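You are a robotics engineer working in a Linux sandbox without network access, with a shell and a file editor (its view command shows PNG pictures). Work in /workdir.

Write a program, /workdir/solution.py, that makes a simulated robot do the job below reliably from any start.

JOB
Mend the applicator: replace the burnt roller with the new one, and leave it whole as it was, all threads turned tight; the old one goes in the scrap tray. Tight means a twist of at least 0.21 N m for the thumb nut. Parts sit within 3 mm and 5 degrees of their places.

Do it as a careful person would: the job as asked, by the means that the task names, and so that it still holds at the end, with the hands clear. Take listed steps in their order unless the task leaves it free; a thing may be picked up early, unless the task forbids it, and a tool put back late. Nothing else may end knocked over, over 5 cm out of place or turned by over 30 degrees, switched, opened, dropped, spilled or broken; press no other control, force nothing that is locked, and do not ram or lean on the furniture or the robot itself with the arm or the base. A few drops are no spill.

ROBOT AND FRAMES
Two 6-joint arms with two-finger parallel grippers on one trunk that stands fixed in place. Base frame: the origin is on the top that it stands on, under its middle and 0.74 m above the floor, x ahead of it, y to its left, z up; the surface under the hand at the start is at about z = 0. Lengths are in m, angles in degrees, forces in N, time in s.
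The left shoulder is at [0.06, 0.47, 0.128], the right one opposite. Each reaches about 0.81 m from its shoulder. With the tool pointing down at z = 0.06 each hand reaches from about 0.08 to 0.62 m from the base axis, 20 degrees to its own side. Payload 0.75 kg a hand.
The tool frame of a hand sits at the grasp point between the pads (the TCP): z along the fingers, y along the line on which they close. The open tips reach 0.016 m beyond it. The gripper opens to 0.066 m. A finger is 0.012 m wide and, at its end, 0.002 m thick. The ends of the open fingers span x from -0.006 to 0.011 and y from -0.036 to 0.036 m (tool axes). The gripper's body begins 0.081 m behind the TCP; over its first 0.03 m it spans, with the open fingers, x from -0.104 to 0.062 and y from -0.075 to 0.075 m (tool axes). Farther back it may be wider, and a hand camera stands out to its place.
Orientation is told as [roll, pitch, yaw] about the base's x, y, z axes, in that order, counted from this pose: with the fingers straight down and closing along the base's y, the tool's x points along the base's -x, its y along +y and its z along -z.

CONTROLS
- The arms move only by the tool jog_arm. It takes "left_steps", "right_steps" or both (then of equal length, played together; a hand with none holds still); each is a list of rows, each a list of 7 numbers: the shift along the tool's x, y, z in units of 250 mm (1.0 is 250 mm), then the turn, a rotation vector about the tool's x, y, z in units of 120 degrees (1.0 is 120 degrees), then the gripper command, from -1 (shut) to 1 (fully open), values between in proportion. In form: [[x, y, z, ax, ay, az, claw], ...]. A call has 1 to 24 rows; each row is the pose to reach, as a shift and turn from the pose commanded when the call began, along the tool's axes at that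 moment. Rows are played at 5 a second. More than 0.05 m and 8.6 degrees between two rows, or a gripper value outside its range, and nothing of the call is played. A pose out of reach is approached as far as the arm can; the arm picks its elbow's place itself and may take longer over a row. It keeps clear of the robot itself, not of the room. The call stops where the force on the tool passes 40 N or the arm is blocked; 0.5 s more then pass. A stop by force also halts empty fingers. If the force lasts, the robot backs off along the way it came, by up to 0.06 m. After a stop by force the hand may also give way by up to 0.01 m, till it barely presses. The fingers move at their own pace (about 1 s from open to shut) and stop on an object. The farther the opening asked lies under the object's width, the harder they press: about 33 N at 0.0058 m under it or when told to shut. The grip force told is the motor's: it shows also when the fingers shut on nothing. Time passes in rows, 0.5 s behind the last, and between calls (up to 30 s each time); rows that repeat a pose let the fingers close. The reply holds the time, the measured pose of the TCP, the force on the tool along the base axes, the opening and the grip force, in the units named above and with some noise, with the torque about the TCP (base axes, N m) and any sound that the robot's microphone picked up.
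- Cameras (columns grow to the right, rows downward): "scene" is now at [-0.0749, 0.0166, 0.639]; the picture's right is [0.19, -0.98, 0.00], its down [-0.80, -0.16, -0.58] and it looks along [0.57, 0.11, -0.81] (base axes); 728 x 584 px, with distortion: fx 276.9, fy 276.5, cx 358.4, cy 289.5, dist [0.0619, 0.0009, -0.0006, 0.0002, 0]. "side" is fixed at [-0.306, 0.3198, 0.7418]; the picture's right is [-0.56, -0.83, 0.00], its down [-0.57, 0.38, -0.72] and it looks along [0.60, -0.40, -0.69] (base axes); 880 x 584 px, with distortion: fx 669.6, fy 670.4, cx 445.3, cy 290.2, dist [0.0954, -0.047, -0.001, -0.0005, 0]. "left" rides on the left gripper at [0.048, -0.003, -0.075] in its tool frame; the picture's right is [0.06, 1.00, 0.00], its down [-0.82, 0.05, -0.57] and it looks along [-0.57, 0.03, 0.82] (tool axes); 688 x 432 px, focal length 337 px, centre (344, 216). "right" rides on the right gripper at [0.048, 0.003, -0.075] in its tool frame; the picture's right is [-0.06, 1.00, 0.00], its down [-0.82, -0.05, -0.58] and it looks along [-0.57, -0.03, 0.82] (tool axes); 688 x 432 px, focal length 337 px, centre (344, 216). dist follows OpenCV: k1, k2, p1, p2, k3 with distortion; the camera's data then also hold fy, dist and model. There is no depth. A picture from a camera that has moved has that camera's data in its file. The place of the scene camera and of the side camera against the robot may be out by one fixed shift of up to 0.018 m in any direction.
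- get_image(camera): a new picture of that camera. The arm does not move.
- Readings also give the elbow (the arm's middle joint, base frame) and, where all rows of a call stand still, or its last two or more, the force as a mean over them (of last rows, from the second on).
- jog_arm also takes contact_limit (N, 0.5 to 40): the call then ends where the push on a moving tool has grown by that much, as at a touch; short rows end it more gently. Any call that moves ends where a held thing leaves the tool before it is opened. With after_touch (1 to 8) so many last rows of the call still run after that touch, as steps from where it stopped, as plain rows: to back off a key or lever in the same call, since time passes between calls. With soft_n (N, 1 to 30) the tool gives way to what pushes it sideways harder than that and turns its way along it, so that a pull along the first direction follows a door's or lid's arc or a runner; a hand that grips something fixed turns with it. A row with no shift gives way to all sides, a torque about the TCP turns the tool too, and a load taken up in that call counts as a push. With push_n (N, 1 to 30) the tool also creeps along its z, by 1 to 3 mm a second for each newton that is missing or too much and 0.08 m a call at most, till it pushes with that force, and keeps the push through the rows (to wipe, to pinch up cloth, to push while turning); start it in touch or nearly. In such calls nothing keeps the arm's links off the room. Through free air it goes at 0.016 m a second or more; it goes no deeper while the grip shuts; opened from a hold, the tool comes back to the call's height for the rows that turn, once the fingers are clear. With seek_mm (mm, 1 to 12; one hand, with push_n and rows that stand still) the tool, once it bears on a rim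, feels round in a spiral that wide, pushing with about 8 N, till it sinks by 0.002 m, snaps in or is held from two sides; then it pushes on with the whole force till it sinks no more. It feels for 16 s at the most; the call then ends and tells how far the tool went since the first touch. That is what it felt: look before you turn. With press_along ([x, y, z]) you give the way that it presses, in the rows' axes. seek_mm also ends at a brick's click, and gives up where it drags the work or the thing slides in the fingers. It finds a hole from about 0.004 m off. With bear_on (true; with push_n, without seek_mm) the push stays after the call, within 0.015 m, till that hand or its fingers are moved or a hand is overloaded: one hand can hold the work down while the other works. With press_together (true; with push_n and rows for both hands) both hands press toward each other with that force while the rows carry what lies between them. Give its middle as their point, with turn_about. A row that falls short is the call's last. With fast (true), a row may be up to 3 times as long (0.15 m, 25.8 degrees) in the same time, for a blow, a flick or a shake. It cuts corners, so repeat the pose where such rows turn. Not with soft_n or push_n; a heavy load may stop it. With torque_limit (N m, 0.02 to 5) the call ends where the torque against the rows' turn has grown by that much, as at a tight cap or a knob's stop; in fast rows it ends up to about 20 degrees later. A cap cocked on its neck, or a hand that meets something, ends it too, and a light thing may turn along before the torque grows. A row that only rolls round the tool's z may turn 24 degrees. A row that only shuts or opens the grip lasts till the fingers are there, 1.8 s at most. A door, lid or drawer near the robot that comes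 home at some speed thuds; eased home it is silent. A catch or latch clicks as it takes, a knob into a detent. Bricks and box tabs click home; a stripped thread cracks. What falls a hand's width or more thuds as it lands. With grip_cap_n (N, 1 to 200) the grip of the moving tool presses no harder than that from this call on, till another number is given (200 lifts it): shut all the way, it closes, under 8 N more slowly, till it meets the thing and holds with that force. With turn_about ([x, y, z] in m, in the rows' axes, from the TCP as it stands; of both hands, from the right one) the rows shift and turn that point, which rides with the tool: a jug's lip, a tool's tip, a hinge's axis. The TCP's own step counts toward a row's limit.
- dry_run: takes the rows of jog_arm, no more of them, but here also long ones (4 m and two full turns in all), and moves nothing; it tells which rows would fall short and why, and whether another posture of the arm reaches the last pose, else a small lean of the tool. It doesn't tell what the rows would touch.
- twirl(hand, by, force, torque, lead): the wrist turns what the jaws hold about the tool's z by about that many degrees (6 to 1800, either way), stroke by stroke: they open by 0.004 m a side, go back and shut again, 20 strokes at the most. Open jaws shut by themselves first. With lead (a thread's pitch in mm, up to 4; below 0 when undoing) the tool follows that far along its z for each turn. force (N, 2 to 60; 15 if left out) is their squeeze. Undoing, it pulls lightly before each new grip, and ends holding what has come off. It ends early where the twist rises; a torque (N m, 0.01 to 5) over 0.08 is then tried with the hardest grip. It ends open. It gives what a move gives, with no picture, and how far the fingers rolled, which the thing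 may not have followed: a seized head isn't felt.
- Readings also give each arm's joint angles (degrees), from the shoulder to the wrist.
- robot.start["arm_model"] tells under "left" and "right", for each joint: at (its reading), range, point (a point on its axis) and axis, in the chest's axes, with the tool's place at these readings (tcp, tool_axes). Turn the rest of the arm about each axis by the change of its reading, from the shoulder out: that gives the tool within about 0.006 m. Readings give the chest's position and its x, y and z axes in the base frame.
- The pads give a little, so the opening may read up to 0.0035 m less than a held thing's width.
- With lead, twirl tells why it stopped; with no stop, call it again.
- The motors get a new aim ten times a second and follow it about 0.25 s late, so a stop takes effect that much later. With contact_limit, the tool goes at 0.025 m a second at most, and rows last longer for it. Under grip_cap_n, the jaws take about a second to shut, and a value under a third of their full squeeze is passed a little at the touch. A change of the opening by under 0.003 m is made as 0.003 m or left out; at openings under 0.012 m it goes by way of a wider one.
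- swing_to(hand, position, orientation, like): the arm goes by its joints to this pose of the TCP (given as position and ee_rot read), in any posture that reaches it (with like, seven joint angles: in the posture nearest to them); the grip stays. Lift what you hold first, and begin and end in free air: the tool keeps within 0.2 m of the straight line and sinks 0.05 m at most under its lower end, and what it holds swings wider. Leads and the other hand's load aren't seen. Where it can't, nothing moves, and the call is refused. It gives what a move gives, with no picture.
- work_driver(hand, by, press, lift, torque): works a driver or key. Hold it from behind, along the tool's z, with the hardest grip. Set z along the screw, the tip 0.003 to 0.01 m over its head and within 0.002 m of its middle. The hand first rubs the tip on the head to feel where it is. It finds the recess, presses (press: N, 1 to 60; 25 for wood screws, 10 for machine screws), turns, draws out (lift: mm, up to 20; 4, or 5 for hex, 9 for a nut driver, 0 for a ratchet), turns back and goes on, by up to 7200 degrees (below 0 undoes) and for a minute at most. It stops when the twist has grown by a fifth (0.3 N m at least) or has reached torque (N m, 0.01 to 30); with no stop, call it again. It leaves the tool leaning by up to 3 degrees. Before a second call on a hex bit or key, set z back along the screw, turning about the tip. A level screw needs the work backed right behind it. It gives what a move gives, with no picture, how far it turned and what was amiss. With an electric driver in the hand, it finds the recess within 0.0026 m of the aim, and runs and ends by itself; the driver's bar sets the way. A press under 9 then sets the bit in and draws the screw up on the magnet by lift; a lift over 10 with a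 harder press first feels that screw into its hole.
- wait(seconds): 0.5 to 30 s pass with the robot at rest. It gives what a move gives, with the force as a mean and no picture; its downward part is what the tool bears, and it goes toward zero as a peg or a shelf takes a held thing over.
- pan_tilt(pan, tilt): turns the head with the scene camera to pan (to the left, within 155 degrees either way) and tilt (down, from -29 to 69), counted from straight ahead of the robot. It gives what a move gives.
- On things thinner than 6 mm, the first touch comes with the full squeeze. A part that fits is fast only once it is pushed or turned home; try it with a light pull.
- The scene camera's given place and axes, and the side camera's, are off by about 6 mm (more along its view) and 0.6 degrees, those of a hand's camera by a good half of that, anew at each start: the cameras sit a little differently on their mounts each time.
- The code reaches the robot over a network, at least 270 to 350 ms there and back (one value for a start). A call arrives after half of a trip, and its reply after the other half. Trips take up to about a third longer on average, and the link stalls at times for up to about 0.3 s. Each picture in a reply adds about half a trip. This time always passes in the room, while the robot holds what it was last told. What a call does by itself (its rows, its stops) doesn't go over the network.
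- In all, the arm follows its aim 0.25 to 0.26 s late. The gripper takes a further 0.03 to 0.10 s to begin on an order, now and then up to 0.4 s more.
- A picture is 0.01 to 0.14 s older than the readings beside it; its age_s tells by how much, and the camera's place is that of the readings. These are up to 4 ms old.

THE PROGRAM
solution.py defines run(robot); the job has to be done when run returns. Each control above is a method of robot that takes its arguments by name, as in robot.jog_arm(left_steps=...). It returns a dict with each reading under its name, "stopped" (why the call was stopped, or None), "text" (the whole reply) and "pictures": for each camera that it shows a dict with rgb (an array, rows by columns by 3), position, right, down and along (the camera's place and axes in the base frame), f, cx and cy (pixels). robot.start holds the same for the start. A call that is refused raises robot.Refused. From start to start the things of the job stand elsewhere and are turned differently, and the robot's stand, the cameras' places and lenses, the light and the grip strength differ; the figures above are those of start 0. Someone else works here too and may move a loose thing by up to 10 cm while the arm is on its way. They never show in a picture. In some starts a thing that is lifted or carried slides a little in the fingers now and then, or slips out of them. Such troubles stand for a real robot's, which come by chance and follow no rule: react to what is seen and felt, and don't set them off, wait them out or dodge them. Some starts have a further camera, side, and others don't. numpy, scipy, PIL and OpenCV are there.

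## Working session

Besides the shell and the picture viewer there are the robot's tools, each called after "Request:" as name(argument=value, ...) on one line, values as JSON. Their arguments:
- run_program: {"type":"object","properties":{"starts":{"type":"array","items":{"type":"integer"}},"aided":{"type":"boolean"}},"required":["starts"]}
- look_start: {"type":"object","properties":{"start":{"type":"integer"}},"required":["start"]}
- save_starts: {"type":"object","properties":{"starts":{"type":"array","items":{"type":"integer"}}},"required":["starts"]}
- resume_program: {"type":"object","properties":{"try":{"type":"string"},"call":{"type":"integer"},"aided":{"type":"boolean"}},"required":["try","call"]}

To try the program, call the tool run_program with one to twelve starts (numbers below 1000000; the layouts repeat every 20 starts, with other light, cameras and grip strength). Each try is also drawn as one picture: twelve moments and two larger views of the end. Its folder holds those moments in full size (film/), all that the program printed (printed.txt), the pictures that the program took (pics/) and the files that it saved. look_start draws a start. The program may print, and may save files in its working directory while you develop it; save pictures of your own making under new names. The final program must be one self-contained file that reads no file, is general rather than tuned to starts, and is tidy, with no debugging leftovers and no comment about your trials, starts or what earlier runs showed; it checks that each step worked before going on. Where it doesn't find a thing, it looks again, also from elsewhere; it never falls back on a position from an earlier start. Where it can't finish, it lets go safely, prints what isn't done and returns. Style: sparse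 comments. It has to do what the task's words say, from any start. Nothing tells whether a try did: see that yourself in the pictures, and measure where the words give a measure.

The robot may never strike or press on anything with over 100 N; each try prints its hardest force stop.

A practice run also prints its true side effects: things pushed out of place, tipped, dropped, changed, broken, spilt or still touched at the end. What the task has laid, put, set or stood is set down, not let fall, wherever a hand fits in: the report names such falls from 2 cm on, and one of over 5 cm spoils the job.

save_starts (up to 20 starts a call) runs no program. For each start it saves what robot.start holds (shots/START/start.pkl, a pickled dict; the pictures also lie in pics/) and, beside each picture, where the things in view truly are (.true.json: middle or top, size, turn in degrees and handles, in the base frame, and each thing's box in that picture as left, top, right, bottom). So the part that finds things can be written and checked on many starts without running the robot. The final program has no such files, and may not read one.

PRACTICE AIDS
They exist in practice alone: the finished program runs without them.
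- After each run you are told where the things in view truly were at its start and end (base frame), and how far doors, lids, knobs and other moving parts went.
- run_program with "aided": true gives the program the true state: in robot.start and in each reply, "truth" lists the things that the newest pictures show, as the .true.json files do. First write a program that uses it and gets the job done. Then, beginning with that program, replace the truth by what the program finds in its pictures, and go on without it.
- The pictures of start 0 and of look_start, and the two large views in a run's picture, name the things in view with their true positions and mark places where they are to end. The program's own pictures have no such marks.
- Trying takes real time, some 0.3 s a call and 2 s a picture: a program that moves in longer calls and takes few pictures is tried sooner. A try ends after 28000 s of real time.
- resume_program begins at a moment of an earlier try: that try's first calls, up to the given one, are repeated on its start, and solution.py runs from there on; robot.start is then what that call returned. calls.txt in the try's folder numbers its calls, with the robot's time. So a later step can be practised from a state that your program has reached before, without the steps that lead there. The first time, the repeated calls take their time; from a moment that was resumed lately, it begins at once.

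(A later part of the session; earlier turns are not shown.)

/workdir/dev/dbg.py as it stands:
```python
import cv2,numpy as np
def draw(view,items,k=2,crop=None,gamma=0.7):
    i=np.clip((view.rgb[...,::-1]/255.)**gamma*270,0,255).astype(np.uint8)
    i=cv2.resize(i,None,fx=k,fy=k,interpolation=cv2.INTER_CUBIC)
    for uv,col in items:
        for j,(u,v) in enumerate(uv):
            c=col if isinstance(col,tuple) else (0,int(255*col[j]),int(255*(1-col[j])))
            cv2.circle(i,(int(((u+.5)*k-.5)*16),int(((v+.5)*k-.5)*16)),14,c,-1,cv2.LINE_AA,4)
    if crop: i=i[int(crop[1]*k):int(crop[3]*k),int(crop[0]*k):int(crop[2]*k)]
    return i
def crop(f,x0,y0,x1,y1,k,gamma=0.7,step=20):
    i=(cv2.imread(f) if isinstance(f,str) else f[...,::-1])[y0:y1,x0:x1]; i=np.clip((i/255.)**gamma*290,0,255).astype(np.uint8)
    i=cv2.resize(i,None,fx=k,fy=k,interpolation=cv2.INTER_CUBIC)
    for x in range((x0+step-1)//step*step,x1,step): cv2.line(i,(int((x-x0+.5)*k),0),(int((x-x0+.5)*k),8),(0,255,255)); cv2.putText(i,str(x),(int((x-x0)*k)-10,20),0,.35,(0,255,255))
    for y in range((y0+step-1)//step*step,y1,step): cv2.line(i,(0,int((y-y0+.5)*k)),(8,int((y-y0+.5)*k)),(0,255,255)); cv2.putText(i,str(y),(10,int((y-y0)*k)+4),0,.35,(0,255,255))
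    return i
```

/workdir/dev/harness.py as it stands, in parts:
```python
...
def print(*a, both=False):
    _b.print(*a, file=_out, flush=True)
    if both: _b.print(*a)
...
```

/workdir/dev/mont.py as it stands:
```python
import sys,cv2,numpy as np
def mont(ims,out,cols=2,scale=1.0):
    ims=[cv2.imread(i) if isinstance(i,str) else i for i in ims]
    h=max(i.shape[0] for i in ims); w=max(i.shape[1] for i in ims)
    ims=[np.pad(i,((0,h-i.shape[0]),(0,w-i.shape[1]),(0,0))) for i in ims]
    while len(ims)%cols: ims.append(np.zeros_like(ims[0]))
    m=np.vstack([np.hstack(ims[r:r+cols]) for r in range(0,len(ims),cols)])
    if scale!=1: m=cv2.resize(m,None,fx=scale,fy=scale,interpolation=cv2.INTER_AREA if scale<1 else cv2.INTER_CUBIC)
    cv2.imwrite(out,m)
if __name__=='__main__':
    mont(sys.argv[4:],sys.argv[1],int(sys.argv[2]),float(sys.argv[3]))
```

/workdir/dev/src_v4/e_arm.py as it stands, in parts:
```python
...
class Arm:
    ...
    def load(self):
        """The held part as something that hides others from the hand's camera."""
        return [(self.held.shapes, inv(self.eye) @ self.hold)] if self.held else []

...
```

```bash
cd /workdir; awk '/DROP/{p=1} p' runs/022_start30005/detail.txt | cut -c1-230 | head -90
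```

```text
DROP #127 burnt roller at [355.2 140.1 171.2 | yaw 106.8 lean 0.6]
!! #128 Trouble in follow: the burnt roller slipped from the fingers
Setback: the burnt roller slipped from the fingers.
== #128 t=269 recover 
   #130 left to [356.6 141.5 221.0 | yaw 107.3 lean 0.3] miss [-0.  -0.1 -0.2 -0.2 -0.  -0.1] F [-12.1, 12.2, -8.1] w 44.8
== #130 t=273 search burnt roller
   #131 left to [150.0 279.9 260.0 | yaw 135.0 lean 0.0] miss [-0.1  0.5 -1.6  0.   0.2 -0.2] F [5.8, -7.8, 5.9] w 44.8
  #132 news [[473.0, -56.0, 20.0], [226.0, 440.0, 20.0], [94.0, 87.0, 20.0], [162.0, 185.0, 20.0], [329.0, 43.0, 20.0]]
== #132 t=277 look_for burnt roller
   #133 right to [295.8 -28.2 210.0 | yaw -118.1 lean 0.0] miss [ 0.6 -0.4  0.4  0.1  0.  -0. ] F [-10.5, -18.2, -9.4] w 66.1
  #134 sight right q 0.55 n 768 x [ 7.  -4.6  2.   0.4 -1.  -7.3] [327.9 58.1 -0.0 | yaw -1.4 lean 0.1] [ 0.  -0.  -0.  -0.1 -0.  -0.1]
   #135 right to [307.1 -33.5 180.0 | yaw -67.8 lean 0.0] miss [-0.9  0.2  1.  -0.1  0.2 -0.1] F [7.9, 15.4, 2.3] w 66.1
  #136 sight right q 0.62 n 618 x [-0.1  0.5  0.5  0.1 -0.4 -0.3] [327.4 57.9 0.2 | yaw -1.5 lean 0.1] [ 0.1  0.1  0.2 -0.  -0.1 -0.1]
   #137 right to [288.7 -1.8 165.0 | yaw -167.7 lean 0.0] miss [ 1.  -0.1  0.1 -0.1 -0.1  0. ] F [-10.2, -21.0, -7.2] w 66.1
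  #138 sight right q 0.57 n 683 x [-0.4 -0.1  0.8 -0.2 -0.3 -0. ] [328.4 58.4 0.4 | yaw -1.2 lean 0.1] [-0.  -0.2  0.4 -0.1 -0.1 -0. ]
   #140 right to [416.5 -112.2 190.0 | yaw -134.9 lean 0.0] miss [-2.5 -0.   0.7 -0.1  0.1  0. ] F [16.7, 18.3, 5.6] w 66.1
  #141 find burnt roller q 0.74 n 88 x [ 0.8 -0.9 -0.7 -0.  -0.  12. ] [444.6 -53.3 17.3 | yaw -8.0 lean 90.0] [470. -57.  17.] true [0.474, -0.055] z [-0.007, 0.043] yaw -96.0 tilt 90
== #141 t=295 look_for burnt roller
   #143 right to [442.2 -85.3 100.0 | yaw -134.8 lean 0.0] miss [ 0.8  0.2  0.7 -0.   0.1 -0.1] F [-16.0, -16.3, -2.3] w 66.1
  #144 find burnt roller q 0.75 n 137 x [-0.4 -0.8  0.4 -0.  -0.  12.2] [443.9 -53.2 18.4 | yaw -7.8 lean 90.0] [470. -57.  18.] true [0.474, -0.055] z [-0.007, 0.043] yaw -96.0 tilt 90
== #144 t=301 scrap 
== #144 t=301 fetch burnt roller
  plan burnt roller ('left', 'tilt 40', '[460.5 -57.6 26.0 | yaw 155.1 lean 51.7]', '[325.1 334.3 38.9 | yaw 11.8 lean 40.0]')
== #144 t=301 take left burnt roller
   #146 right to [150.0 -280.1 260.0 | yaw -135.0 lean 0.0] miss [ 0.3  0.5 -0.6  0.2 -0.2  0.1] F [4.5, 9.2, 4.4] w 66.1
   #148 left to [390.2 -63.1 81.8 | yaw 155.1 lean 51.7] miss [-1.5 -0.3 -0.7 -0.   0.4 -0.2] F [1.7, -4.5, 5.8] w 65.7
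  #149 spot burnt roller q 0.75 n 145 x [-1.4 -5.  -1.2 -0.  -0.4  0.5] [442.4 -58.5 17.0 | yaw -7.2 lean 89.6] [-1.5   0.26  0.21] true [0.474, -0.055] z [-0.007, 0.043] yaw -96.0 tilt 90
   #150 left to [415.9 -66.4 58.6 | yaw 155.5 lean 52.0] miss [-0.   0.4  1.   0.   0.3  0. ] F [1.8, -6.0, 4.6] w 65.7
  #151 spot burnt roller q 0.77 n 181 x [-0.5  0.3  0.2  0.   0.3 -0.2] [441.9 -58.2 17.4 | yaw -7.5 lean 89.9] [-1.58  0.23  0.16] true [0.474, -0.055] z [-0.007, 0.043] yaw -96.0 tilt 90
   #153 left to [458.6 -62.4 60.0 | yaw 155.4 lean 51.7] miss [-0.8 -1.2  0.9 -0.2 -0.4  0.3] F [-12.4, 25.2, 1.0] w 55.9
   #154 left to [458.6 -62.4 37.0 | yaw 155.4 lean 51.7] miss [-1.4 -0.6  0.2 -0.1 -0.1  0.1] F [1.6, -5.8, 4.3] w 55.9
   #155 left to [458.6 -62.4 25.0 | yaw 155.4 lean 51.7] miss [-0.5 -0.8 -0.2  0.1  0.1 -0.2] F [-1.6, 0.3, 3.3] w 55.9
   #156 left grip w 34.6 F 33.2 at [458.0 -62.3 21.6 | yaw 155.2 lean 51.5]
   #157 left to [458.0 -62.3 81.6 | yaw 155.2 lean 51.5] miss [ -3.4   3.7 -36.2   2.7   1.9  -0.1] F [9.8, -19.3, -17.7] w 34.6
   #158 jog_arm {} -> stopped in row 2 (left hand): the force on the tool passed its limit at 40 N (the readings are from after the stop); the commanded pose is now the measured one | []
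!! #158 Trouble in follow: the left arm was stopped: stopped in row 2 (left hand): the force on the tool passed its limit at 40 N (the readings are from after the stop); the commanded pose is now the measured one
Setback: the left arm was stopped: stopped in row 2 (left hand): the force on the tool passed its limit at 40 N (the readings are from after the stop); the commanded pose is now the measured one.
== #158 t=334 recover 
   #159 jog_arm {} -> stopped in row 3 (left hand): the force on the tool passed its limit at 40 N (the readings are from after the stop); the commanded pose is now the measured one | []
!! #159 Trouble in follow: the left arm was stopped: stopped in row 3 (left hand): the force on the tool passed its limit at 40 N (the readings are from after the stop); the commanded pose is now the measured one
== #159 t=336 put_away left
  #160 hold burnt roller q 0.57 n 194 x [ 0.6  0.  -1.2  0.  -0.   0.2]  in tool [-18.9  -0.1  28.8] [ 0.646 -0.001 -0.763] true [0.468, -0.051] z [0.003, 0.056] yaw -92.0 tilt 87 is [486.5 -60.6 28.2 | yaw -88.4 lean 87.0]
== #160 t=336 set_down left
!! #161 Trouble in travel: the left hand has no free way
Setback: the left hand has no free way.
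== #161 t=338 recover 
   #162 left to [450.9 -57.4 48.0 | yaw 153.8 lean 48.5] miss [-0.9  0.1 -0.5 -0.2  0.6  0.3] F [12.6, -24.1, -6.1] w 34.6
== #162 t=340 put_away left
  #163 hold burnt roller q 0.54 n 191 x [ 0.1 -0.  -0.1  0.   0.   0.1]  in tool [-18.8  -0.1  28.8] [ 0.646 -0.    -0.763] true [0.465, -0.051] z [0.016, 0.07] yaw -89.0 tilt 86 is [483.6 -60.4 40.9 | yaw -84.0 lean 85.7]
== #163 t=340 set_down left
   #164 jog_arm {} -> stopped in row 3 (left hand): the force on the tool passed its limit at 40 N (the readings are from after the stop); the commanded pose is now the measured one | []
!! #164 Trouble in follow: the left arm was stopped: stopped in row 3 (left hand): the force on the tool passed its limit at 40 N (the readings are from after the stop); the commanded pose is now the measured one
Setback: the left arm was stopped: stopped in row 3 (left hand): the force on the tool passed its limit at 40 N (the readings are from after the stop); the commanded pose is now the measured one.
== #164 t=342 recover 
   #165 left to [442.3 -54.5 49.5 | yaw 149.4 lean 46.6] miss [ 1.6 -3.2 12.8 -1.5 -0.5  0. ] F [-2.2, 5.3, -9.8] w 34.6
== #165 t=344 put_away left
  #166 hold burnt roller q 0.65 n 301 x [ 0.3  0.2  0.2 -0.1 -6.5 -0.1]  in tool [-21.    0.1  26.5] [ 0.728 -0.003 -0.685] true [0.458, -0.052] z [0.033, 0.084] yaw -100.0 tilt 90 is [477.0 -62.7 57.8 | yaw -101.8 lean 89.9]
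== #166 t=344 set_down left
   #168 jog_arm {} -> stopped in row 3 (left hand): the force on the tool passed its limit at 48 N (the readings are from after the stop); the commanded pose is now the measured one | []
!! #168 Trouble in follow: the left arm was stopped: stopped in row 3 (left hand): the force on the tool passed its limit at 48 N (the readings are from after the stop); the commanded pose is now the measured one
Setback: the left arm was stopped: stopped in row 3 (left hand): the force on the tool passed its limit at 48 N (the readings are from after the stop); the commanded pose is now the measured one.
== #168 t=348 recover 
   #169 left to [442.9 -41.9 45.3 | yaw 152.7 lean 42.1] miss [ 2.1 -2.3  8.3 -0.9 -0.4 -0. ] F [14.0, -27.7, -7.0] w 34.6
== #169 t=349 put_away left
  #170 hold burnt roller q 0.67 n 292 x [ 0.3  0.1 -0.1 -0.2 -6.9 -0.3]  in tool [-23.    0.4  23.5] [ 0.805 -0.009 -0.593] true [0.458, -0.038] z [0.022, 0.074] yaw -102.0 tilt 91 is [477.3 -49.1 49.5 | yaw -106.4 lean 88.3]
== #170 t=349 set_down left
   #172 jog_arm {} -> stopped in row 3 (left hand): the force on the tool passed its limit at 40 N (the readings are from after the stop); the commanded pose is now the measured one | []
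!! #172 Trouble in follow: the left arm was stopped: stopped in row 3 (left hand): the force on the tool passed its limit at 40 N (the readings are from after the stop); the commanded pose is now the measured one
Setback: the left arm was stopped: stopped in row 3 (left hand): the force on the tool passed its limit at 40 N (the readings are from after the stop); the commanded pose is now the measured one.
== #172 t=353 recover 
   #173 jog_arm {} -> stopped in row 4 (left hand): the force on the tool passed its limit at 40 N (the readings are from after the stop); the commanded pose is now the measured one | []
!! #173 Trouble in follow: the left arm was stopped: stopped in row 4 (left hand): the force on the tool passed its limit at 40 N (the readings are from after the stop); the commanded pose is now the measured one
== #173 t=355 put_away left
  #174 hold burnt roller q 0.73 n 289 x [-0.  -0.   0.3  0.   0.3  0.3]  in tool [-22.9   0.2  23.9] [ 0.802 -0.004 -0.597] true [0.452, -0.028] z [0.001, 0.054] yaw -101.0 tilt 87 is [471.2 -40.6 25.7 | yaw -99.7 lean 86.9]
== #174 t=355 set_down left
   #176 jog_arm {} -> stopped in row 3 (left hand): the force on the tool passed its limit at 40 N (the readings are from after the stop); the commanded pose is now the measured one | []
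!! #176 Trouble in follow: the left arm was stopped: stopped in row 3 (left hand): the force on the tool passed its limit at 40 N (the readings are from after the stop); the commanded pose is now the measured one
Setback: the left arm was stopped: stopped in row 3 (left hand): the force on the tool passed its limit at 40 N (the readings are from after the stop); the commanded pose is now the measured one.
== #176 t=359 recover 
   #177 left to [439.6 -28.4 73.8 | yaw 143.0 lean 41.2] miss [ 0.1 -1.8  1.6 -0.8  0.1 -0. ] F [-7.0, 15.3, -3.9] w 34.6
== #177 t=361 put_away left
  #178 hold burnt roller q 0.70 n 290 x [ 0.1  0.  -0.2 -0.  -0.1 -0.2]  in tool [-22.9   0.4  23.6] [ 0.803 -0.008 -0.596] true [0.452, -0.024] z [0.043, 0.097] yaw -102.0 tilt 86 is [470.9 -37.7 68.4 | yaw -100.2 lean 85.8]
== #178 t=361 set_down left
   #180 jog_arm {} -> stopped in row 3 (left hand): the force on the tool passed its limit at 40 N (the readings are from after the stop); the commanded pose is now the measured one | []
!! #180 Trouble in follow: the left arm was stopped: stopped in row 3 (left hand): the force on the tool passed its limit at 40 N (the readings are from after the stop); the commanded pose is now the measured one
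Setback: the left arm was stopped: stopped in row 3 (left hand): the force on the tool passed its limit at 40 N (the readings are from after the stop); the commanded pose is now the measured one.
== #180 t=364 recover 
   #181 left to [430.8 -26.6 67.7 | yaw 138.6 lean 39.5] miss [ 0.4 -0.2 -1.7 -0.5 -0.2  0.4] F [-6.3, 12.6, -7.8] w 34.6
== #181 t=366 put_away left
  #182 hold burnt roller q 0.71 n 287 x [-0. -0.  0.  0.  0.  0.]  in tool [-22.9   0.3  23.6] [ 0.803 -0.007 -0.596] true [0.443, -0.021] z [0.031, 0.09] yaw -101.0 tilt 81 is [461.6 -35.5 56.7 | yaw -97.3 lean 81.4]
```

```bash
cd /workdir; awk '/DROP/{p=1} p' runs/022_start40002/detail.txt | cut -c1-230 | head -50; echo; awk '/DROP/{p=1} p' runs/022_start40001/detail.txt | cut -c1-230 | head -90
```

```text
DROP #156 new roller at [336.4 -167.6 170.7 | yaw -134.8 lean 9.6]
!! #157 Trouble in follow: the new roller slipped from the fingers
Setback: the new roller slipped from the fingers.
== #157 t=322 recover 
   #159 right to [335.5 -166.5 221.0 | yaw -134.6 lean 9.5] miss [-0.3 -0.7  1.2  0.2 -0.1 -0. ] F [-0.8, -0.1, -7.9] w 45.5
== #159 t=326 search new roller
   #160 right to [150.0 -279.9 260.0 | yaw -135.0 lean 0.0] miss [ 2.  -0.8  1.4  0.3 -0.   0.1] F [5.7, 7.2, 6.1] w 45.5
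  #161 news [[155.0, 159.0, 20.0], [299.0, -409.0, 20.0], [290.0, -233.0, 20.0], [283.0, -10.0, 20.0], [152.0, -191.0, 20.0]]
== #161 t=329 look_for new roller
   #163 left to [149.4 177.6 190.0 | yaw 107.0 lean 0.0] miss [ 1.5 -0.5  0.5 -0.1 -0.   0.2] F [-1.9, 11.0, -3.9] w 65.7
  #164 find new roller: none
== #164 t=333 look_for new roller
   #166 left to [150.0 280.1 260.0 | yaw 135.0 lean 0.0] miss [-2.2 -0.1 -0.2  0.  -0.2 -0.2] F [2.3, -9.6, 6.7] w 65.7
   #167 right to [279.2 -414.2 190.0 | yaw -165.7 lean 0.0] miss [ 0.5  0.7  0.1  0.1 -0.1  0.3] F [0.6, 1.2, 6.3] w 65.9
  #168 find new roller q 0.58 n 96 x [-0.4  3.9  0.9 -0.   0.  -0.2] [318.4 -220.7 18.9 | yaw -140.1 lean 90.0] [ 298. -237.   19.] true [0.293, -0.239] z [-0.004, 0.04] yaw -52.0 tilt 90
== #168 t=343 look_for new roller
   #170 right to [284.2 -251.3 100.0 | yaw -135.7 lean 0.0] miss [ 0.2  0.6  0.2  0.1 -0.2 -0. ] F [-6.6, -8.1, 0.2] w 65.9
  #171 find new roller q 0.46 n 147 x [-1.  -0.9  1.7  0.1 -0.1 -1. ] [280.1 -254.8 19.7 | yaw 39.1 lean 89.9] [ 300. -238.   20.] true [0.293, -0.239] z [-0.004, 0.04] yaw -52.0 tilt 90
== #171 t=349 park new roller
  plan new roller ('right', 'tilt 50', '[290.3 -246.5 23.6 | yaw 39.0 lean 40.1]', '[258.1 -183.4 38.8 | yaw -120.0 lean 50.0]')
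== #171 t=349 take right new roller
!! #172 Trouble in travel: the right hand does not reach [ 0.25 -0.28  0.09]
Setback: the right hand does not reach [ 0.25 -0.28  0.09].
== #172 t=354 recover 
   #173 right to [284.2 -250.5 150.1 | yaw -135.7 lean 0.2] miss [-0.3  1.   0.2 -0.  -0.  -0.1] F [0.1, -0.2, -9.2] w 65.9
== #173 t=356 park new roller
  plan new roller ('right', 'tilt 50', '[290.3 -246.5 23.6 | yaw 39.0 lean 40.1]', '[258.1 -183.4 38.8 | yaw -120.0 lean 50.0]')
== #173 t=356 take right new roller
!! #174 Trouble in travel: the right hand does not reach [ 0.25 -0.28  0.09]
Setback: the right hand does not reach [ 0.25 -0.28  0.09].
== #174 t=358 recover 
   #175 right to [283.6 -249.2 200.4 | yaw -135.8 lean 0.2] miss [-1.5 -0.6  0.4  0.1 -0.1 -0.1] F [-1.0, 0.7, -8.3] w 65.9
== #175 t=360 park new roller
  plan new roller ('right', 'tilt 50', '[290.3 -246.5 23.6 | yaw 39.0 lean 40.1]', '[258.1 -183.4 38.8 | yaw -120.0 lean 50.0]')
== #175 t=360 take right new roller
!! #176 Trouble in travel: the right hand does not reach [ 0.25 -0.28  0.09]
Setback: the right hand does not reach [ 0.25 -0.28  0.09].
== #176 t=362 recover 
== #176 t=362 park new roller
  plan new roller ('right', 'tilt 50', '[290.3 -246.5 23.6 | yaw 39.0 lean 40.1]', '[258.1 -183.4 38.8 | yaw -120.0 lean 50.0]')
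== #176 t=362 take right new roller
!! #177 Trouble in travel: the right hand does not reach [ 0.25 -0.28  0.09]
Setback: the right hand does not reach [ 0.25 -0.28  0.09].
== #177 t=364 recover 
== #177 t=364 park new roller
  plan new roller ('right', 'tilt 50', '[290.3 -246.5 23.6 | yaw 39.0 lean 40.1]', '[258.1 -183.4 38.8 | yaw -120.0 lean 50.0]')
== #177 t=364 take right new roller
!! #178 Trouble in travel: the right hand does not reach [ 0.25 -0.28  0.09]
Setback: the right hand does not reach [ 0.25 -0.28  0.09].
== #178 t=367 recover 

DROP #153 new roller at [226.1 -112.5 132.9 | yaw -98.1 lean 0.6]
!! #154 Trouble in follow: the new roller slipped from the fingers
Setback: the new roller slipped from the fingers.
== #154 t=327 recover 
   #156 right to [226.3 -109.5 183.5 | yaw -97.6 lean 0.3] miss [-0.2  1.3 -0.1  0.2 -0.3 -0.1] F [-0.1, -0.4, -7.4] w 45.1
== #156 t=332 search new roller
   #157 right to [150.3 -279.9 260.0 | yaw -135.0 lean 0.0] miss [-0.3  0.1 -1.2  0.2 -0.1  0.1] F [2.8, 8.5, 3.9] w 45.1
  #158 news [[193.0, 168.0, 20.0], [159.0, -174.0, 20.0], [601.0, 437.0, 20.0], [258.0, 481.0, 20.0], [283.0, 414.0, 20.0], [248.0, -464.0, 20.0], [272.0, -64.0, 20.0], [90.0, -146.0, 20.0], [361.0, -69.0, 20.0]]
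== #158 t=335 look_for new roller
   #160 left to [185.4 186.5 190.0 | yaw 113.8 lean 0.0] miss [-0.6 -2.2  1.5 -0.3  0.1  0. ] F [-4.0, 9.3, -3.7] w 65.5
  #161 find new roller: none
== #161 t=339 look_for new roller
   #163 left to [150.3 280.1 260.0 | yaw 135.0 lean 0.0] miss [ 0.4 -1.1 -0.3  0.2  0.1 -0.1] F [3.5, -8.1, 5.2] w 65.5
   #164 right to [152.5 -192.8 190.0 | yaw -108.4 lean 0.0] miss [-1.3  1.6 -0.5 -0.  -0.2 -0.4] F [-2.7, -9.0, -3.3] w 66.0
  #165 find new roller q 0.43 n 131 x [ -0.1   3.5  -0.4   0.   -0.1 -12.2] [187.3 -165.4 17.6 | yaw 28.2 lean 90.1] [ 164. -178.   18.] true [0.168, -0.176] z [-0.004, 0.04] yaw 117.0 tilt 90
== #165 t=349 look_for new roller
   #167 right to [157.6 -196.4 100.0 | yaw -109.6 lean 0.0] miss [ 1.3 -0.   0.5 -0.  -0.1  0.1] F [-0.8, 0.8, 6.6] w 66.0
  #168 find new roller q 0.44 n 142 x [ 0.6  2.6  0.6  0.1 -0.2  7.2] [140.7 -188.5 18.5 | yaw 27.2 lean 89.7] [ 164. -177.   19.] true [0.168, -0.176] z [-0.004, 0.04] yaw 117.0 tilt 90
== #168 t=354 park new roller
  plan new roller ('right', 'tilt 50', '[152.4 -182.5 22.5 | yaw 27.2 lean 40.3]', '[201.0 -213.7 38.8 | yaw -75.0 lean 50.0]')
== #168 t=354 take right new roller
   #171 right to [100.7 -209.1 91.2 | yaw 27.2 lean 40.3] miss [-1.2 -1.3  0.   0.1  0.8 -0.2] F [-3.9, 9.6, -1.2] w 66.0
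  #172 spot new roller q 0.43 n 137 x [-2.   0.   1.2  0.1 -0.2  0.2] [138.8 -188.6 19.6 | yaw 27.4 lean 89.5] [-0.17 -0.05 -0.08] true [0.168, -0.176] z [-0.004, 0.04] yaw 117.0 tilt 90
   #173 right to [118.8 -199.0 65.5 | yaw 27.4 lean 40.5] miss [-2.2  0.1  0.3 -0.3  0.2 -0. ] F [-2.9, -0.1, 6.3] w 66.0
  #174 spot new roller q 0.49 n 168 x [-0.2 -0.2  0.1 -0.1  0.3 -0.2] [138.5 -188.7 19.9 | yaw 27.2 lean 89.9] [-0.13 -0.06 -0.09] true [0.168, -0.176] z [-0.004, 0.04] yaw 117.0 tilt 90
   #176 right to [150.2 -182.7 58.8 | yaw 27.2 lean 40.1] miss [-0.9  0.9  1.   0.1 -0.  -0.1] F [-2.2, -9.9, 1.8] w 55.9
   #177 right to [150.2 -182.7 35.8 | yaw 27.2 lean 40.1] miss [ 0.3 -0.5 -2.  -0.2  0.   0.4] F [-2.0, 1.1, 5.3] w 55.9
   #178 right to [150.2 -182.7 23.8 | yaw 27.2 lean 40.1] miss [ 0.4  0.1 -0.8 -0.   0.1  0.1] F [-0.2, 1.3, 6.1] w 55.9
   #179 right grip w 34.6 F 32.4 at [150.3 -181.6 23.3 | yaw 26.9 lean 40.1]
   #180 right to [150.3 -181.6 83.3 | yaw 26.9 lean 40.1] miss [ 0.2 -1.  -3.1 -0.1  0.1 -0.1] F [1.6, 0.5, -12.4] w 34.6
  #181 hold new roller q 0.64 n 329 x [-0.3 -0.1  2.1 -0.   0.9  0.1]  in tool [27.2 -0.  28.8] [-0.776 -0.003 -0.63 ] true [0.168, -0.176] z [0.052, 0.096] yaw 117.0 tilt 90 is [185.4 -164.6 75.5 | yaw 29.0 lean 89.1]
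== #181 t=381 set_down right
   #183 right to [201.2 -215.1 104.2 | yaw -75.2 lean 50.9] miss [-4.1 -4.7 -6.1 -1.4  0.1  0.2] F [0.4, 0.9, 4.3] w 34.6
  #184 hold new roller q 0.87 n 213 x [-0.1 -0.   0.4  0.   0.3 -0. ]  in tool [27.2 -0.1 29. ] [-0.78  -0.003 -0.626] true [0.2, -0.213] z [0.058, 0.11] yaw -60.0 tilt 1 is [195.9 -215.5 58.6 | yaw 105.3 lean 1.7]
  #184 floor (0, np.float64(0.0))
   #185 right to [201.3 -215.5 59.4 | yaw -75.2 lean 51.3] miss [-0.8 -2.9 -2.8 -0.9  0.3 -0.1] F [0.7, 0.3, 2.8] w 34.6
   #186 right to [201.3 -215.5 47.4 | yaw -75.2 lean 51.3] miss [-0.1 -1.6 -2.3 -0.7  0.3  0.1] F [-0.3, -2.3, 2.3] w 34.6
   #187 right to [201.3 -215.5 45.4 | yaw -75.2 lean 51.3] miss [ 0.1 -0.6 -2.9 -0.3  0.   0.3] F [0.9, 2.3, 3.4] w 34.6
   #188 right to [201.3 -215.5 43.4 | yaw -75.2 lean 51.3] miss [ 0.6 -0.6 -0.9 -0.4 -0.1  0.3] F [5.6, 0.8, -6.0] w 34.6
   #189 right to [201.3 -215.5 41.4 | yaw -75.2 lean 51.3] miss [ 0.3 -0.9 -1.6 -0.3  0.   0.4] F [1.1, 1.2, 3.6] w 34.6
   #190 right to [201.3 -215.5 39.4 | yaw -75.2 lean 51.3] miss [ 0.7 -0.   0.1 -0.2  0.1  0. ] F [-0.2, -5.5, 8.1] w 34.6
  #190 lower ends 0.1 above
== #190 t=399 let_go right
   #192 right to [204.0 -215.3 90.5 | yaw -75.6 lean 51.0] miss [ 1.8  0.5  0.5  0.1 -0.5  0.1] F [-0.5, 2.1, -7.5] w 55.7
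== #192 t=403 search new roller
   #194 right to [150.3 -279.9 260.0 | yaw -135.0 lean 0.0] miss [-0.4  0.7  1.1  0.3  0.1  0.1] F [1.7, 0.5, -6.1] w 55.7
  #195 news [[193.0, 168.0, 20.0], [260.0, 426.0, 20.0], [587.0, 430.0, 20.0], [249.0, -464.0, 20.0], [273.0, -65.0, 20.0], [257.0, 489.0, 20.0], [259.0, 467.0, 20.0], [89.0, -144.0, 20.0], [205.0, -194.0, 20.0], [360.0, -68.0, 20
== #195 t=410 look_for new roller
   #197 left to [185.3 186.4 190.0 | yaw 113.8 lean 0.0] miss [ 0.4  1.   0.7 -0.3 -0.1 -0.1] F [-4.1, 7.8, -4.1] w 65.5
  #198 find new roller: none
== #198 t=414 look_for new roller
   #200 left to [240.7 430.5 190.0 | yaw 167.6 lean 0.0] miss [-0.6  0.   2.6  0.2 -0.1  0.1] F [8.4, -3.4, 2.2] w 65.5
  #201 find new roller: none
== #201 t=423 look_for new roller
   #203 left to [567.4 431.1 190.0 | yaw 175.6 lean 0.0] miss [ 1.   0.  -1.1 -0.1 -0.1 -0.3] F [-20.9, 0.9, -7.8] w 65.5
  #204 find new roller: none
== #204 t=432 look_for new roller
   #207 left to [150.3 280.1 260.0 | yaw 135.0 lean 0.0] miss [ 1.5  0.8  0.2 -0.2 -0.1  0.1] F [4.9, -7.5, 4.7] w 65.5
   #208 right to [190.5 -227.6 190.0 | yaw -118.3 lean 0.0] miss [ 0.4 -0.1 -0.3 -0.3  0.3 -0.1] F [-1.4, 2.2, 5.2] w 65.5
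  #209 find new roller q 0.62 n 126 x [ 0.7  0.2 -1.1 -0.1 -0.   0. ] [201.3 -209.1 -1.1 | yaw 0.0 lean 0.1] [ 201. -209.   25.] true [0.205, -0.208] z [0.0, 0.052] yaw -60.0 tilt 0
== #209 t=445 look_for new roller
   #211 right to [191.8 -226.7 100.0 | yaw -118.4 lean 0.0] miss [-0.7 -0.5 -2.1 -0.4  0.2 -0.1] F [0.5, 0.7, 6.0] w 65.5
  #212 find new roller q 0.54 n 180 x [ 0.1 -0.3  0.  -0.2 -0.1 -0. ] [201.2 -209.0 0.0 | yaw -0.0 lean 0.2] [ 201. -209.   26.] true [0.205, -0.208] z [0.0, 0.052] yaw -60.0 tilt 0
== #212 t=451 mount new roller
== #212 t=451 fetch new roller
  plan new roller ('right', 'tilt 0', '[202.1 -207.2 37.0 | yaw -120.0 lean 0.2]', '[275.3 -39.2 71.4 | yaw -90.2 lean 0.2]')
== #212 t=451 take right new roller
   #214 right to [202.0 -206.9 127.0 | yaw -120.0 lean 0.2] miss [-0.7  0.6 -0.1  0.1  0.1  0.3] F [-4.7, -8.0, -3.3] w 65.5
  #215 spot new roller q 0.53 n 161 x [-0.3 -0.6  0.2  0.1  0.1 -0. ] [200.8 -209.6 0.2 | yaw -0.1 lean 0.2] [-0.11 -0.06 -0.11] true [0.205, -0.208] z [0.0, 0.052] yaw -60.0 tilt 0
   #216 right to [201.9 -207.6 92.2 | yaw -120.1 lean 0.2] miss [-0.9  0.2  0.2 -0.  -0.1  0. ] F [1.0, 2.0, 5.6] w 65.5
  #217 spot new roller q 0.52 n 194 x [-0.1  0.3  0.5 -0.1 -0.1  0. ] [200.8 -209.4 0.7 | yaw -0.0 lean 0.3] [-0.1  -0.08 -0.13] true [0.205, -0.208] z [0.0, 0.052] yaw -60.0 tilt 0
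   #219 right to [201.8 -207.5 72.7 | yaw -120.0 lean 0.3] miss [ 0.1  0.5  0.4  0.  -0.  -0. ] F [0.2, 0.6, 6.0] w 55.7
   #220 right to [201.8 -207.5 49.7 | yaw -120.0 lean 0.3] miss [ 0.9  0.1 -0.5 -0.  -0.1 -0.2] F [0.8, 1.3, 6.8] w 55.7
   #221 right to [201.8 -207.5 37.7 | yaw -120.0 lean 0.3] miss [ 0.4 -0.8 -0.1 -0.1  0.  -0.3] F [0.1, 1.6, 6.8] w 55.7
   #222 right grip w 35.5 F 32.8 at [202.4 -208.7 37.5 | yaw -120.2 lean 0.4]
   #223 right to [202.4 -208.7 97.5 | yaw -120.2 lean 0.4] miss [ 0.9 -1.3 -3.3 -0.5  0.3 -0.3] F [0.9, 0.3, -12.7] w 35.5
  #224 hold new roller q 0.75 n 256 x [ 0.2 -0.1 -0.4  0.  -0.1  0. ]  in tool [ 1.4 -0.1 36.4] [ 0.003 -0.001 -1.   ] true [0.207, -0.21] z [0.057, 0.109] yaw -60.0 tilt 1 is [202.5 -211.8 57.9 | yaw 59.7 lean 0.8]
   #225 right to [247.2 -39.5 154.8 | yaw -90.4 lean 0.3] miss [ 2.  -1.4 -5.9 -0.7  0.1 -0.3] F [-7.0, -15.9, -8.5] w 35.5
  #226 hold new roller q 0.75 n 256 x [ 0.1  0.  -0.1 -0.   0.  -0. ]  in tool [ 1.5 -0.1 36.3] [ 0.002 -0.001 -1.   ] true [0.254, -0.042] z [0.112, 0.165] yaw -30.0 tilt 1 is [249.2 -43.1 112.5 | yaw 89.5 lean 0.9]
  #226 sight right q 0.54 n 259 x [-0.1 -0.1  0.3  0.2  0.1  0. ] [276.0 -40.6 0.3 | yaw 0.0 lean 0.2] [-0.2  0.2  0.3  0.1  0.1  0. ]
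   #227 right to [276.0 -39.2 152.6 | yaw -90.1 lean 0.1] miss [ 0.8 -1.3 -2.9 -0.2  0.3 -0.1] F [-8.3, -16.2, -8.6] w 35.5
   #228 right to [276.0 -39.2 145.6 | yaw -90.1 lean 0.1] miss [ 1.  -0.7 -1.2 -0.2  0.1 -0.1] F [1.7, 2.1, 2.7] w 35.5
   #229 right to [276.0 -39.2 138.6 | yaw -90.1 lean 0.1] miss [ 0.1 -0.7 -1.6 -0.2  0.1 -0. ] F [1.9, 2.0, 2.2] w 35.5
   #230 right to [276.0 -39.2 152.6 | yaw -90.1 lean 0.1] miss [ 0.9  1.  -0.4  0.  -0.  -0.1] F [-0.2, -2.5, -10.4] w 35.5
   #231 right to [276.0 -39.2 145.6 | yaw -90.1 lean 0.1] miss [ 0.2 -0.2 -1.6 -0.2  0.1  0.2] F [9.6, 18.9, -0.1] w 35.5
   #232 right to [276.0 -39.2 138.6 | yaw -90.1 lean 0.1] miss [ 0.2  0.3  1.5  0.  -0.   0.3] F [8.8, 15.2, 0.3] w 35.5
   #233 right to [276.0 -39.2 135.6 | yaw -90.1 lean 0.1] miss [-0.1 -0.2 -1.6 -0.2 -0.1 -0.3] F [2.7, 3.9, 1.9] w 35.5
   #234 right to [276.0 -39.2 132.6 | yaw -90.1 lean 0.1] miss [-0.1 -0.  -0.8 -0.2  0.1 -0.4] F [-1.5, -3.1, -1.2] w 35.5
   #235 right to [276.0 -39.2 129.6 | yaw -90.1 lean 0.1] miss [-0.2 -0.   0.2 -0.2 -0.  -0.1] F [7.6, 17.0, -0.8] w 35.5
   #236 right to [276.0 -39.2 126.6 | yaw -90.1 lean 0.1] miss [ 0.1 -0.1  0.9 -0.1 -0.  -0.1] F [8.4, 16.7, -1.6] w 35.5
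```

```bash
cd /workdir/dev; python3 - <<'E'
from lib import *
D=pickle.load(open('../runs/022_start30005/log.pkl','rb'))
for i,(name,kw,r) in enumerate(D['log']):
    if 146<i+1<170 and 'left_joint angles' in r: print(i+1,name,r['left_joint angles'],r['left_force'],r['left_elbow'], (r['stopped'] or '')[:40])
for m in D['moves']:
    if 152<m[0]<160: print(m[0],m[2].round(0),m[3].round(0),m[4].round(0))
d=pickle.load(open('../shots/5/start.pkl','rb')); print(d['arm_model']['left']['range'])
# wrist angles in all ordinary runs
import glob
Q=[]
for f in glob.glob('../runs/020*/log.pkl')+glob.glob('../runs/019*/log.pkl'):
    Q+=[m[3] for m in pickle.load(open(f,'rb'))['moves']]
print(np.percentile(Q,[0,1,50,99,100],axis=0).round(0))
D=pickle.load(open('../runs/022_start40001/log.pkl','rb'))
for m in D['moves']:
    if 170<m[0]<193: print(m[0],m[3].round(0))
E
cd ..; python3 dev/mont.py /tmp/m.png 3 1 runs/022_start30005/film/*0[6-9]* runs/022_start30005/film/*1[0-1]* 2>/dev/null; ls runs/022_start30005/film
```

```text
147 jog_arm [69.6, 52.3, 0.0, 44.3, -46.8, 77.2, 70.5] [-3.3, 9.1, 2.1] [0.156, 0.2141, 0.2648] 
148 jog_arm [69.6, 53.0, 0.0, 46.4, -47.2, 75.6, 72.6] [1.7, -4.5, 5.8] [0.156, 0.212, 0.261] 
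150 jog_arm [67.3, 58.9, 0.0, 39.3, -47.4, 75.1, 70.9] [1.8, -6.0, 4.6] [0.171, 0.2049, 0.2319] 
152 jog_arm [67.2, 58.9, 0.0, 39.3, -47.5, 75.2, 70.8] [-5.9, 14.8, -2.2] [0.171, 0.2049, 0.2319] 
153 jog_arm [63.5, 65.5, 0.0, 26.2, -46.0, 76.1, 63.4] [-12.4, 25.2, 1.0] [0.1929, 0.204, 0.1979] 
154 jog_arm [63.4, 65.7, 0.0, 30.0, -46.6, 73.4, 66.4] [1.6, -5.8, 4.3] [0.1931, 0.203, 0.1972] 
155 jog_arm [63.3, 66.8, 0.0, 30.1, -46.7, 72.5, 67.0] [-1.6, 0.3, 3.3] [0.1941, 0.2028, 0.1909] 
156 jog_arm [63.3, 66.8, 0.0, 30.6, -46.8, 72.3, 67.3] [7.6, -14.3, 0.9] [0.1941, 0.2028, 0.1909] 
157 jog_arm [63.3, 66.5, 0.0, 25.9, -44.1, 77.4, 60.5] [9.8, -19.3, -17.7] [0.194, 0.203, 0.1931] 
158 jog_arm [63.3, 66.7, 0.0, 25.6, -43.9, 77.6, 60.6] [-12.8, 25.5, -2.0] [0.1942, 0.2028, 0.1923] stopped in row 2 (left hand): the force 
159 jog_arm [63.3, 67.1, 0.0, 26.6, -43.7, 77.2, 60.9] [0.8, 0.2, -2.1] [0.194, 0.202, 0.1899] stopped in row 3 (left hand): the force 
161 swing_to [63.3, 67.0, 0.0, 26.5, -43.0, 77.5, 60.6] [-12.0, 22.4, -3.3] [0.194, 0.202, 0.1899] 
162 jog_arm [63.3, 66.9, 0.0, 23.7, -41.9, 79.8, 58.5] [12.6, -24.1, -6.1] [0.1941, 0.2032, 0.1912] 
164 jog_arm [63.7, 66.6, 0.0, 26.2, -41.2, 79.9, 55.1] [-12.5, 25.7, -3.1] [0.192, 0.2021, 0.1929] stopped in row 3 (left hand): the force 
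165 jog_arm [63.7, 66.5, 0.0, 21.1, -40.6, 82.5, 52.4] [-2.2, 5.3, -9.8] [0.1931, 0.202, 0.193] 
167 swing_to [63.7, 66.3, 0.0, 20.7, -40.0, 82.9, 52.1] [-9.9, 20.3, -3.3] [0.192, 0.2019, 0.1939] 
168 jog_arm [62.3, 65.9, 0.0, 26.3, -36.6, 82.2, 53.1] [-8.3, 16.2, -0.4] [0.1991, 0.2061, 0.1958] stopped in row 3 (left hand): the force 
169 jog_arm [62.2, 65.9, 0.0, 21.9, -36.3, 84.7, 50.8] [14.0, -27.7, -7.0] [0.1991, 0.2061, 0.1958] 
153 [ 66.  60.  38. -47.  75.  70.] [ 63.  65.  28. -46.  75.  63.] [ 64.  65.  26. -46.  76.  64.]
154 [ 63.  65.  28. -46.  75.  64.] [ 63.  66.  30. -47.  73.  66.] [ 63.  66.  30. -47.  73.  66.]
155 [ 63.  66.  30. -47.  73.  67.] [ 63.  67.  30. -47.  72.  67.] [ 63.  67.  30. -47.  73.  67.]
157 [ 63.  66.  30. -47.  73.  67.] [ 63.  64.  24. -45.  78.  60.] [ 63.  66.  26. -44.  77.  61.]
[[-175.0, 175.0], [-104.0, 70.0], [0.0, 0.0], [2.0, 178.0], [-175.0, 175.0], [-105.0, 126.0], [-175.0, 175.0]]
[[  22.  -34.   37.  -12.   38. -112.]
 [  26.  -28.   47.   -5.   41. -111.]
 [  63.   18.   83.   -1.   76.  -18.]
 [  85.   38.  142.    8.   99.  157.]
 [  93.   45.  149.    9.  112.  158.]]
171 [110. -15. 144. -48.  56. -66.]
173 [105. -10. 145. -55.  48. -62.]
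176 [ 96.  -6. 144. -59.  43. -65.]
177 [ 96.  -2. 145. -65.  40. -57.]
178 [ 96.   1. 146. -68.  39. -52.]
180 [ 96. -11. 142. -54.  45. -72.]
183 [  30.  -14.  146.   68.   53. -119.]
185 [  30.   -4.  150.   78.   49. -135.]
186 [  30.   -2.  150.   81.   49. -139.]
187 [  30.   -1.  150.   81.   48. -140.]
188 [  30.   -1.  151.   81.   48. -141.]
189 [  30.   -0.  151.   82.   48. -141.]
190 [  30.    0.  151.   82.   48. -142.]
192 [  29.  -11.  147.   71.   52. -123.]
00_0s.png
01_31s.png
02_50s.png
03_74s.png
04_102s.png
05_129s.png
06_154s.png
07_199s.png
08_250s.png
09_311s.png
10_366s.png
11_445s.png
```

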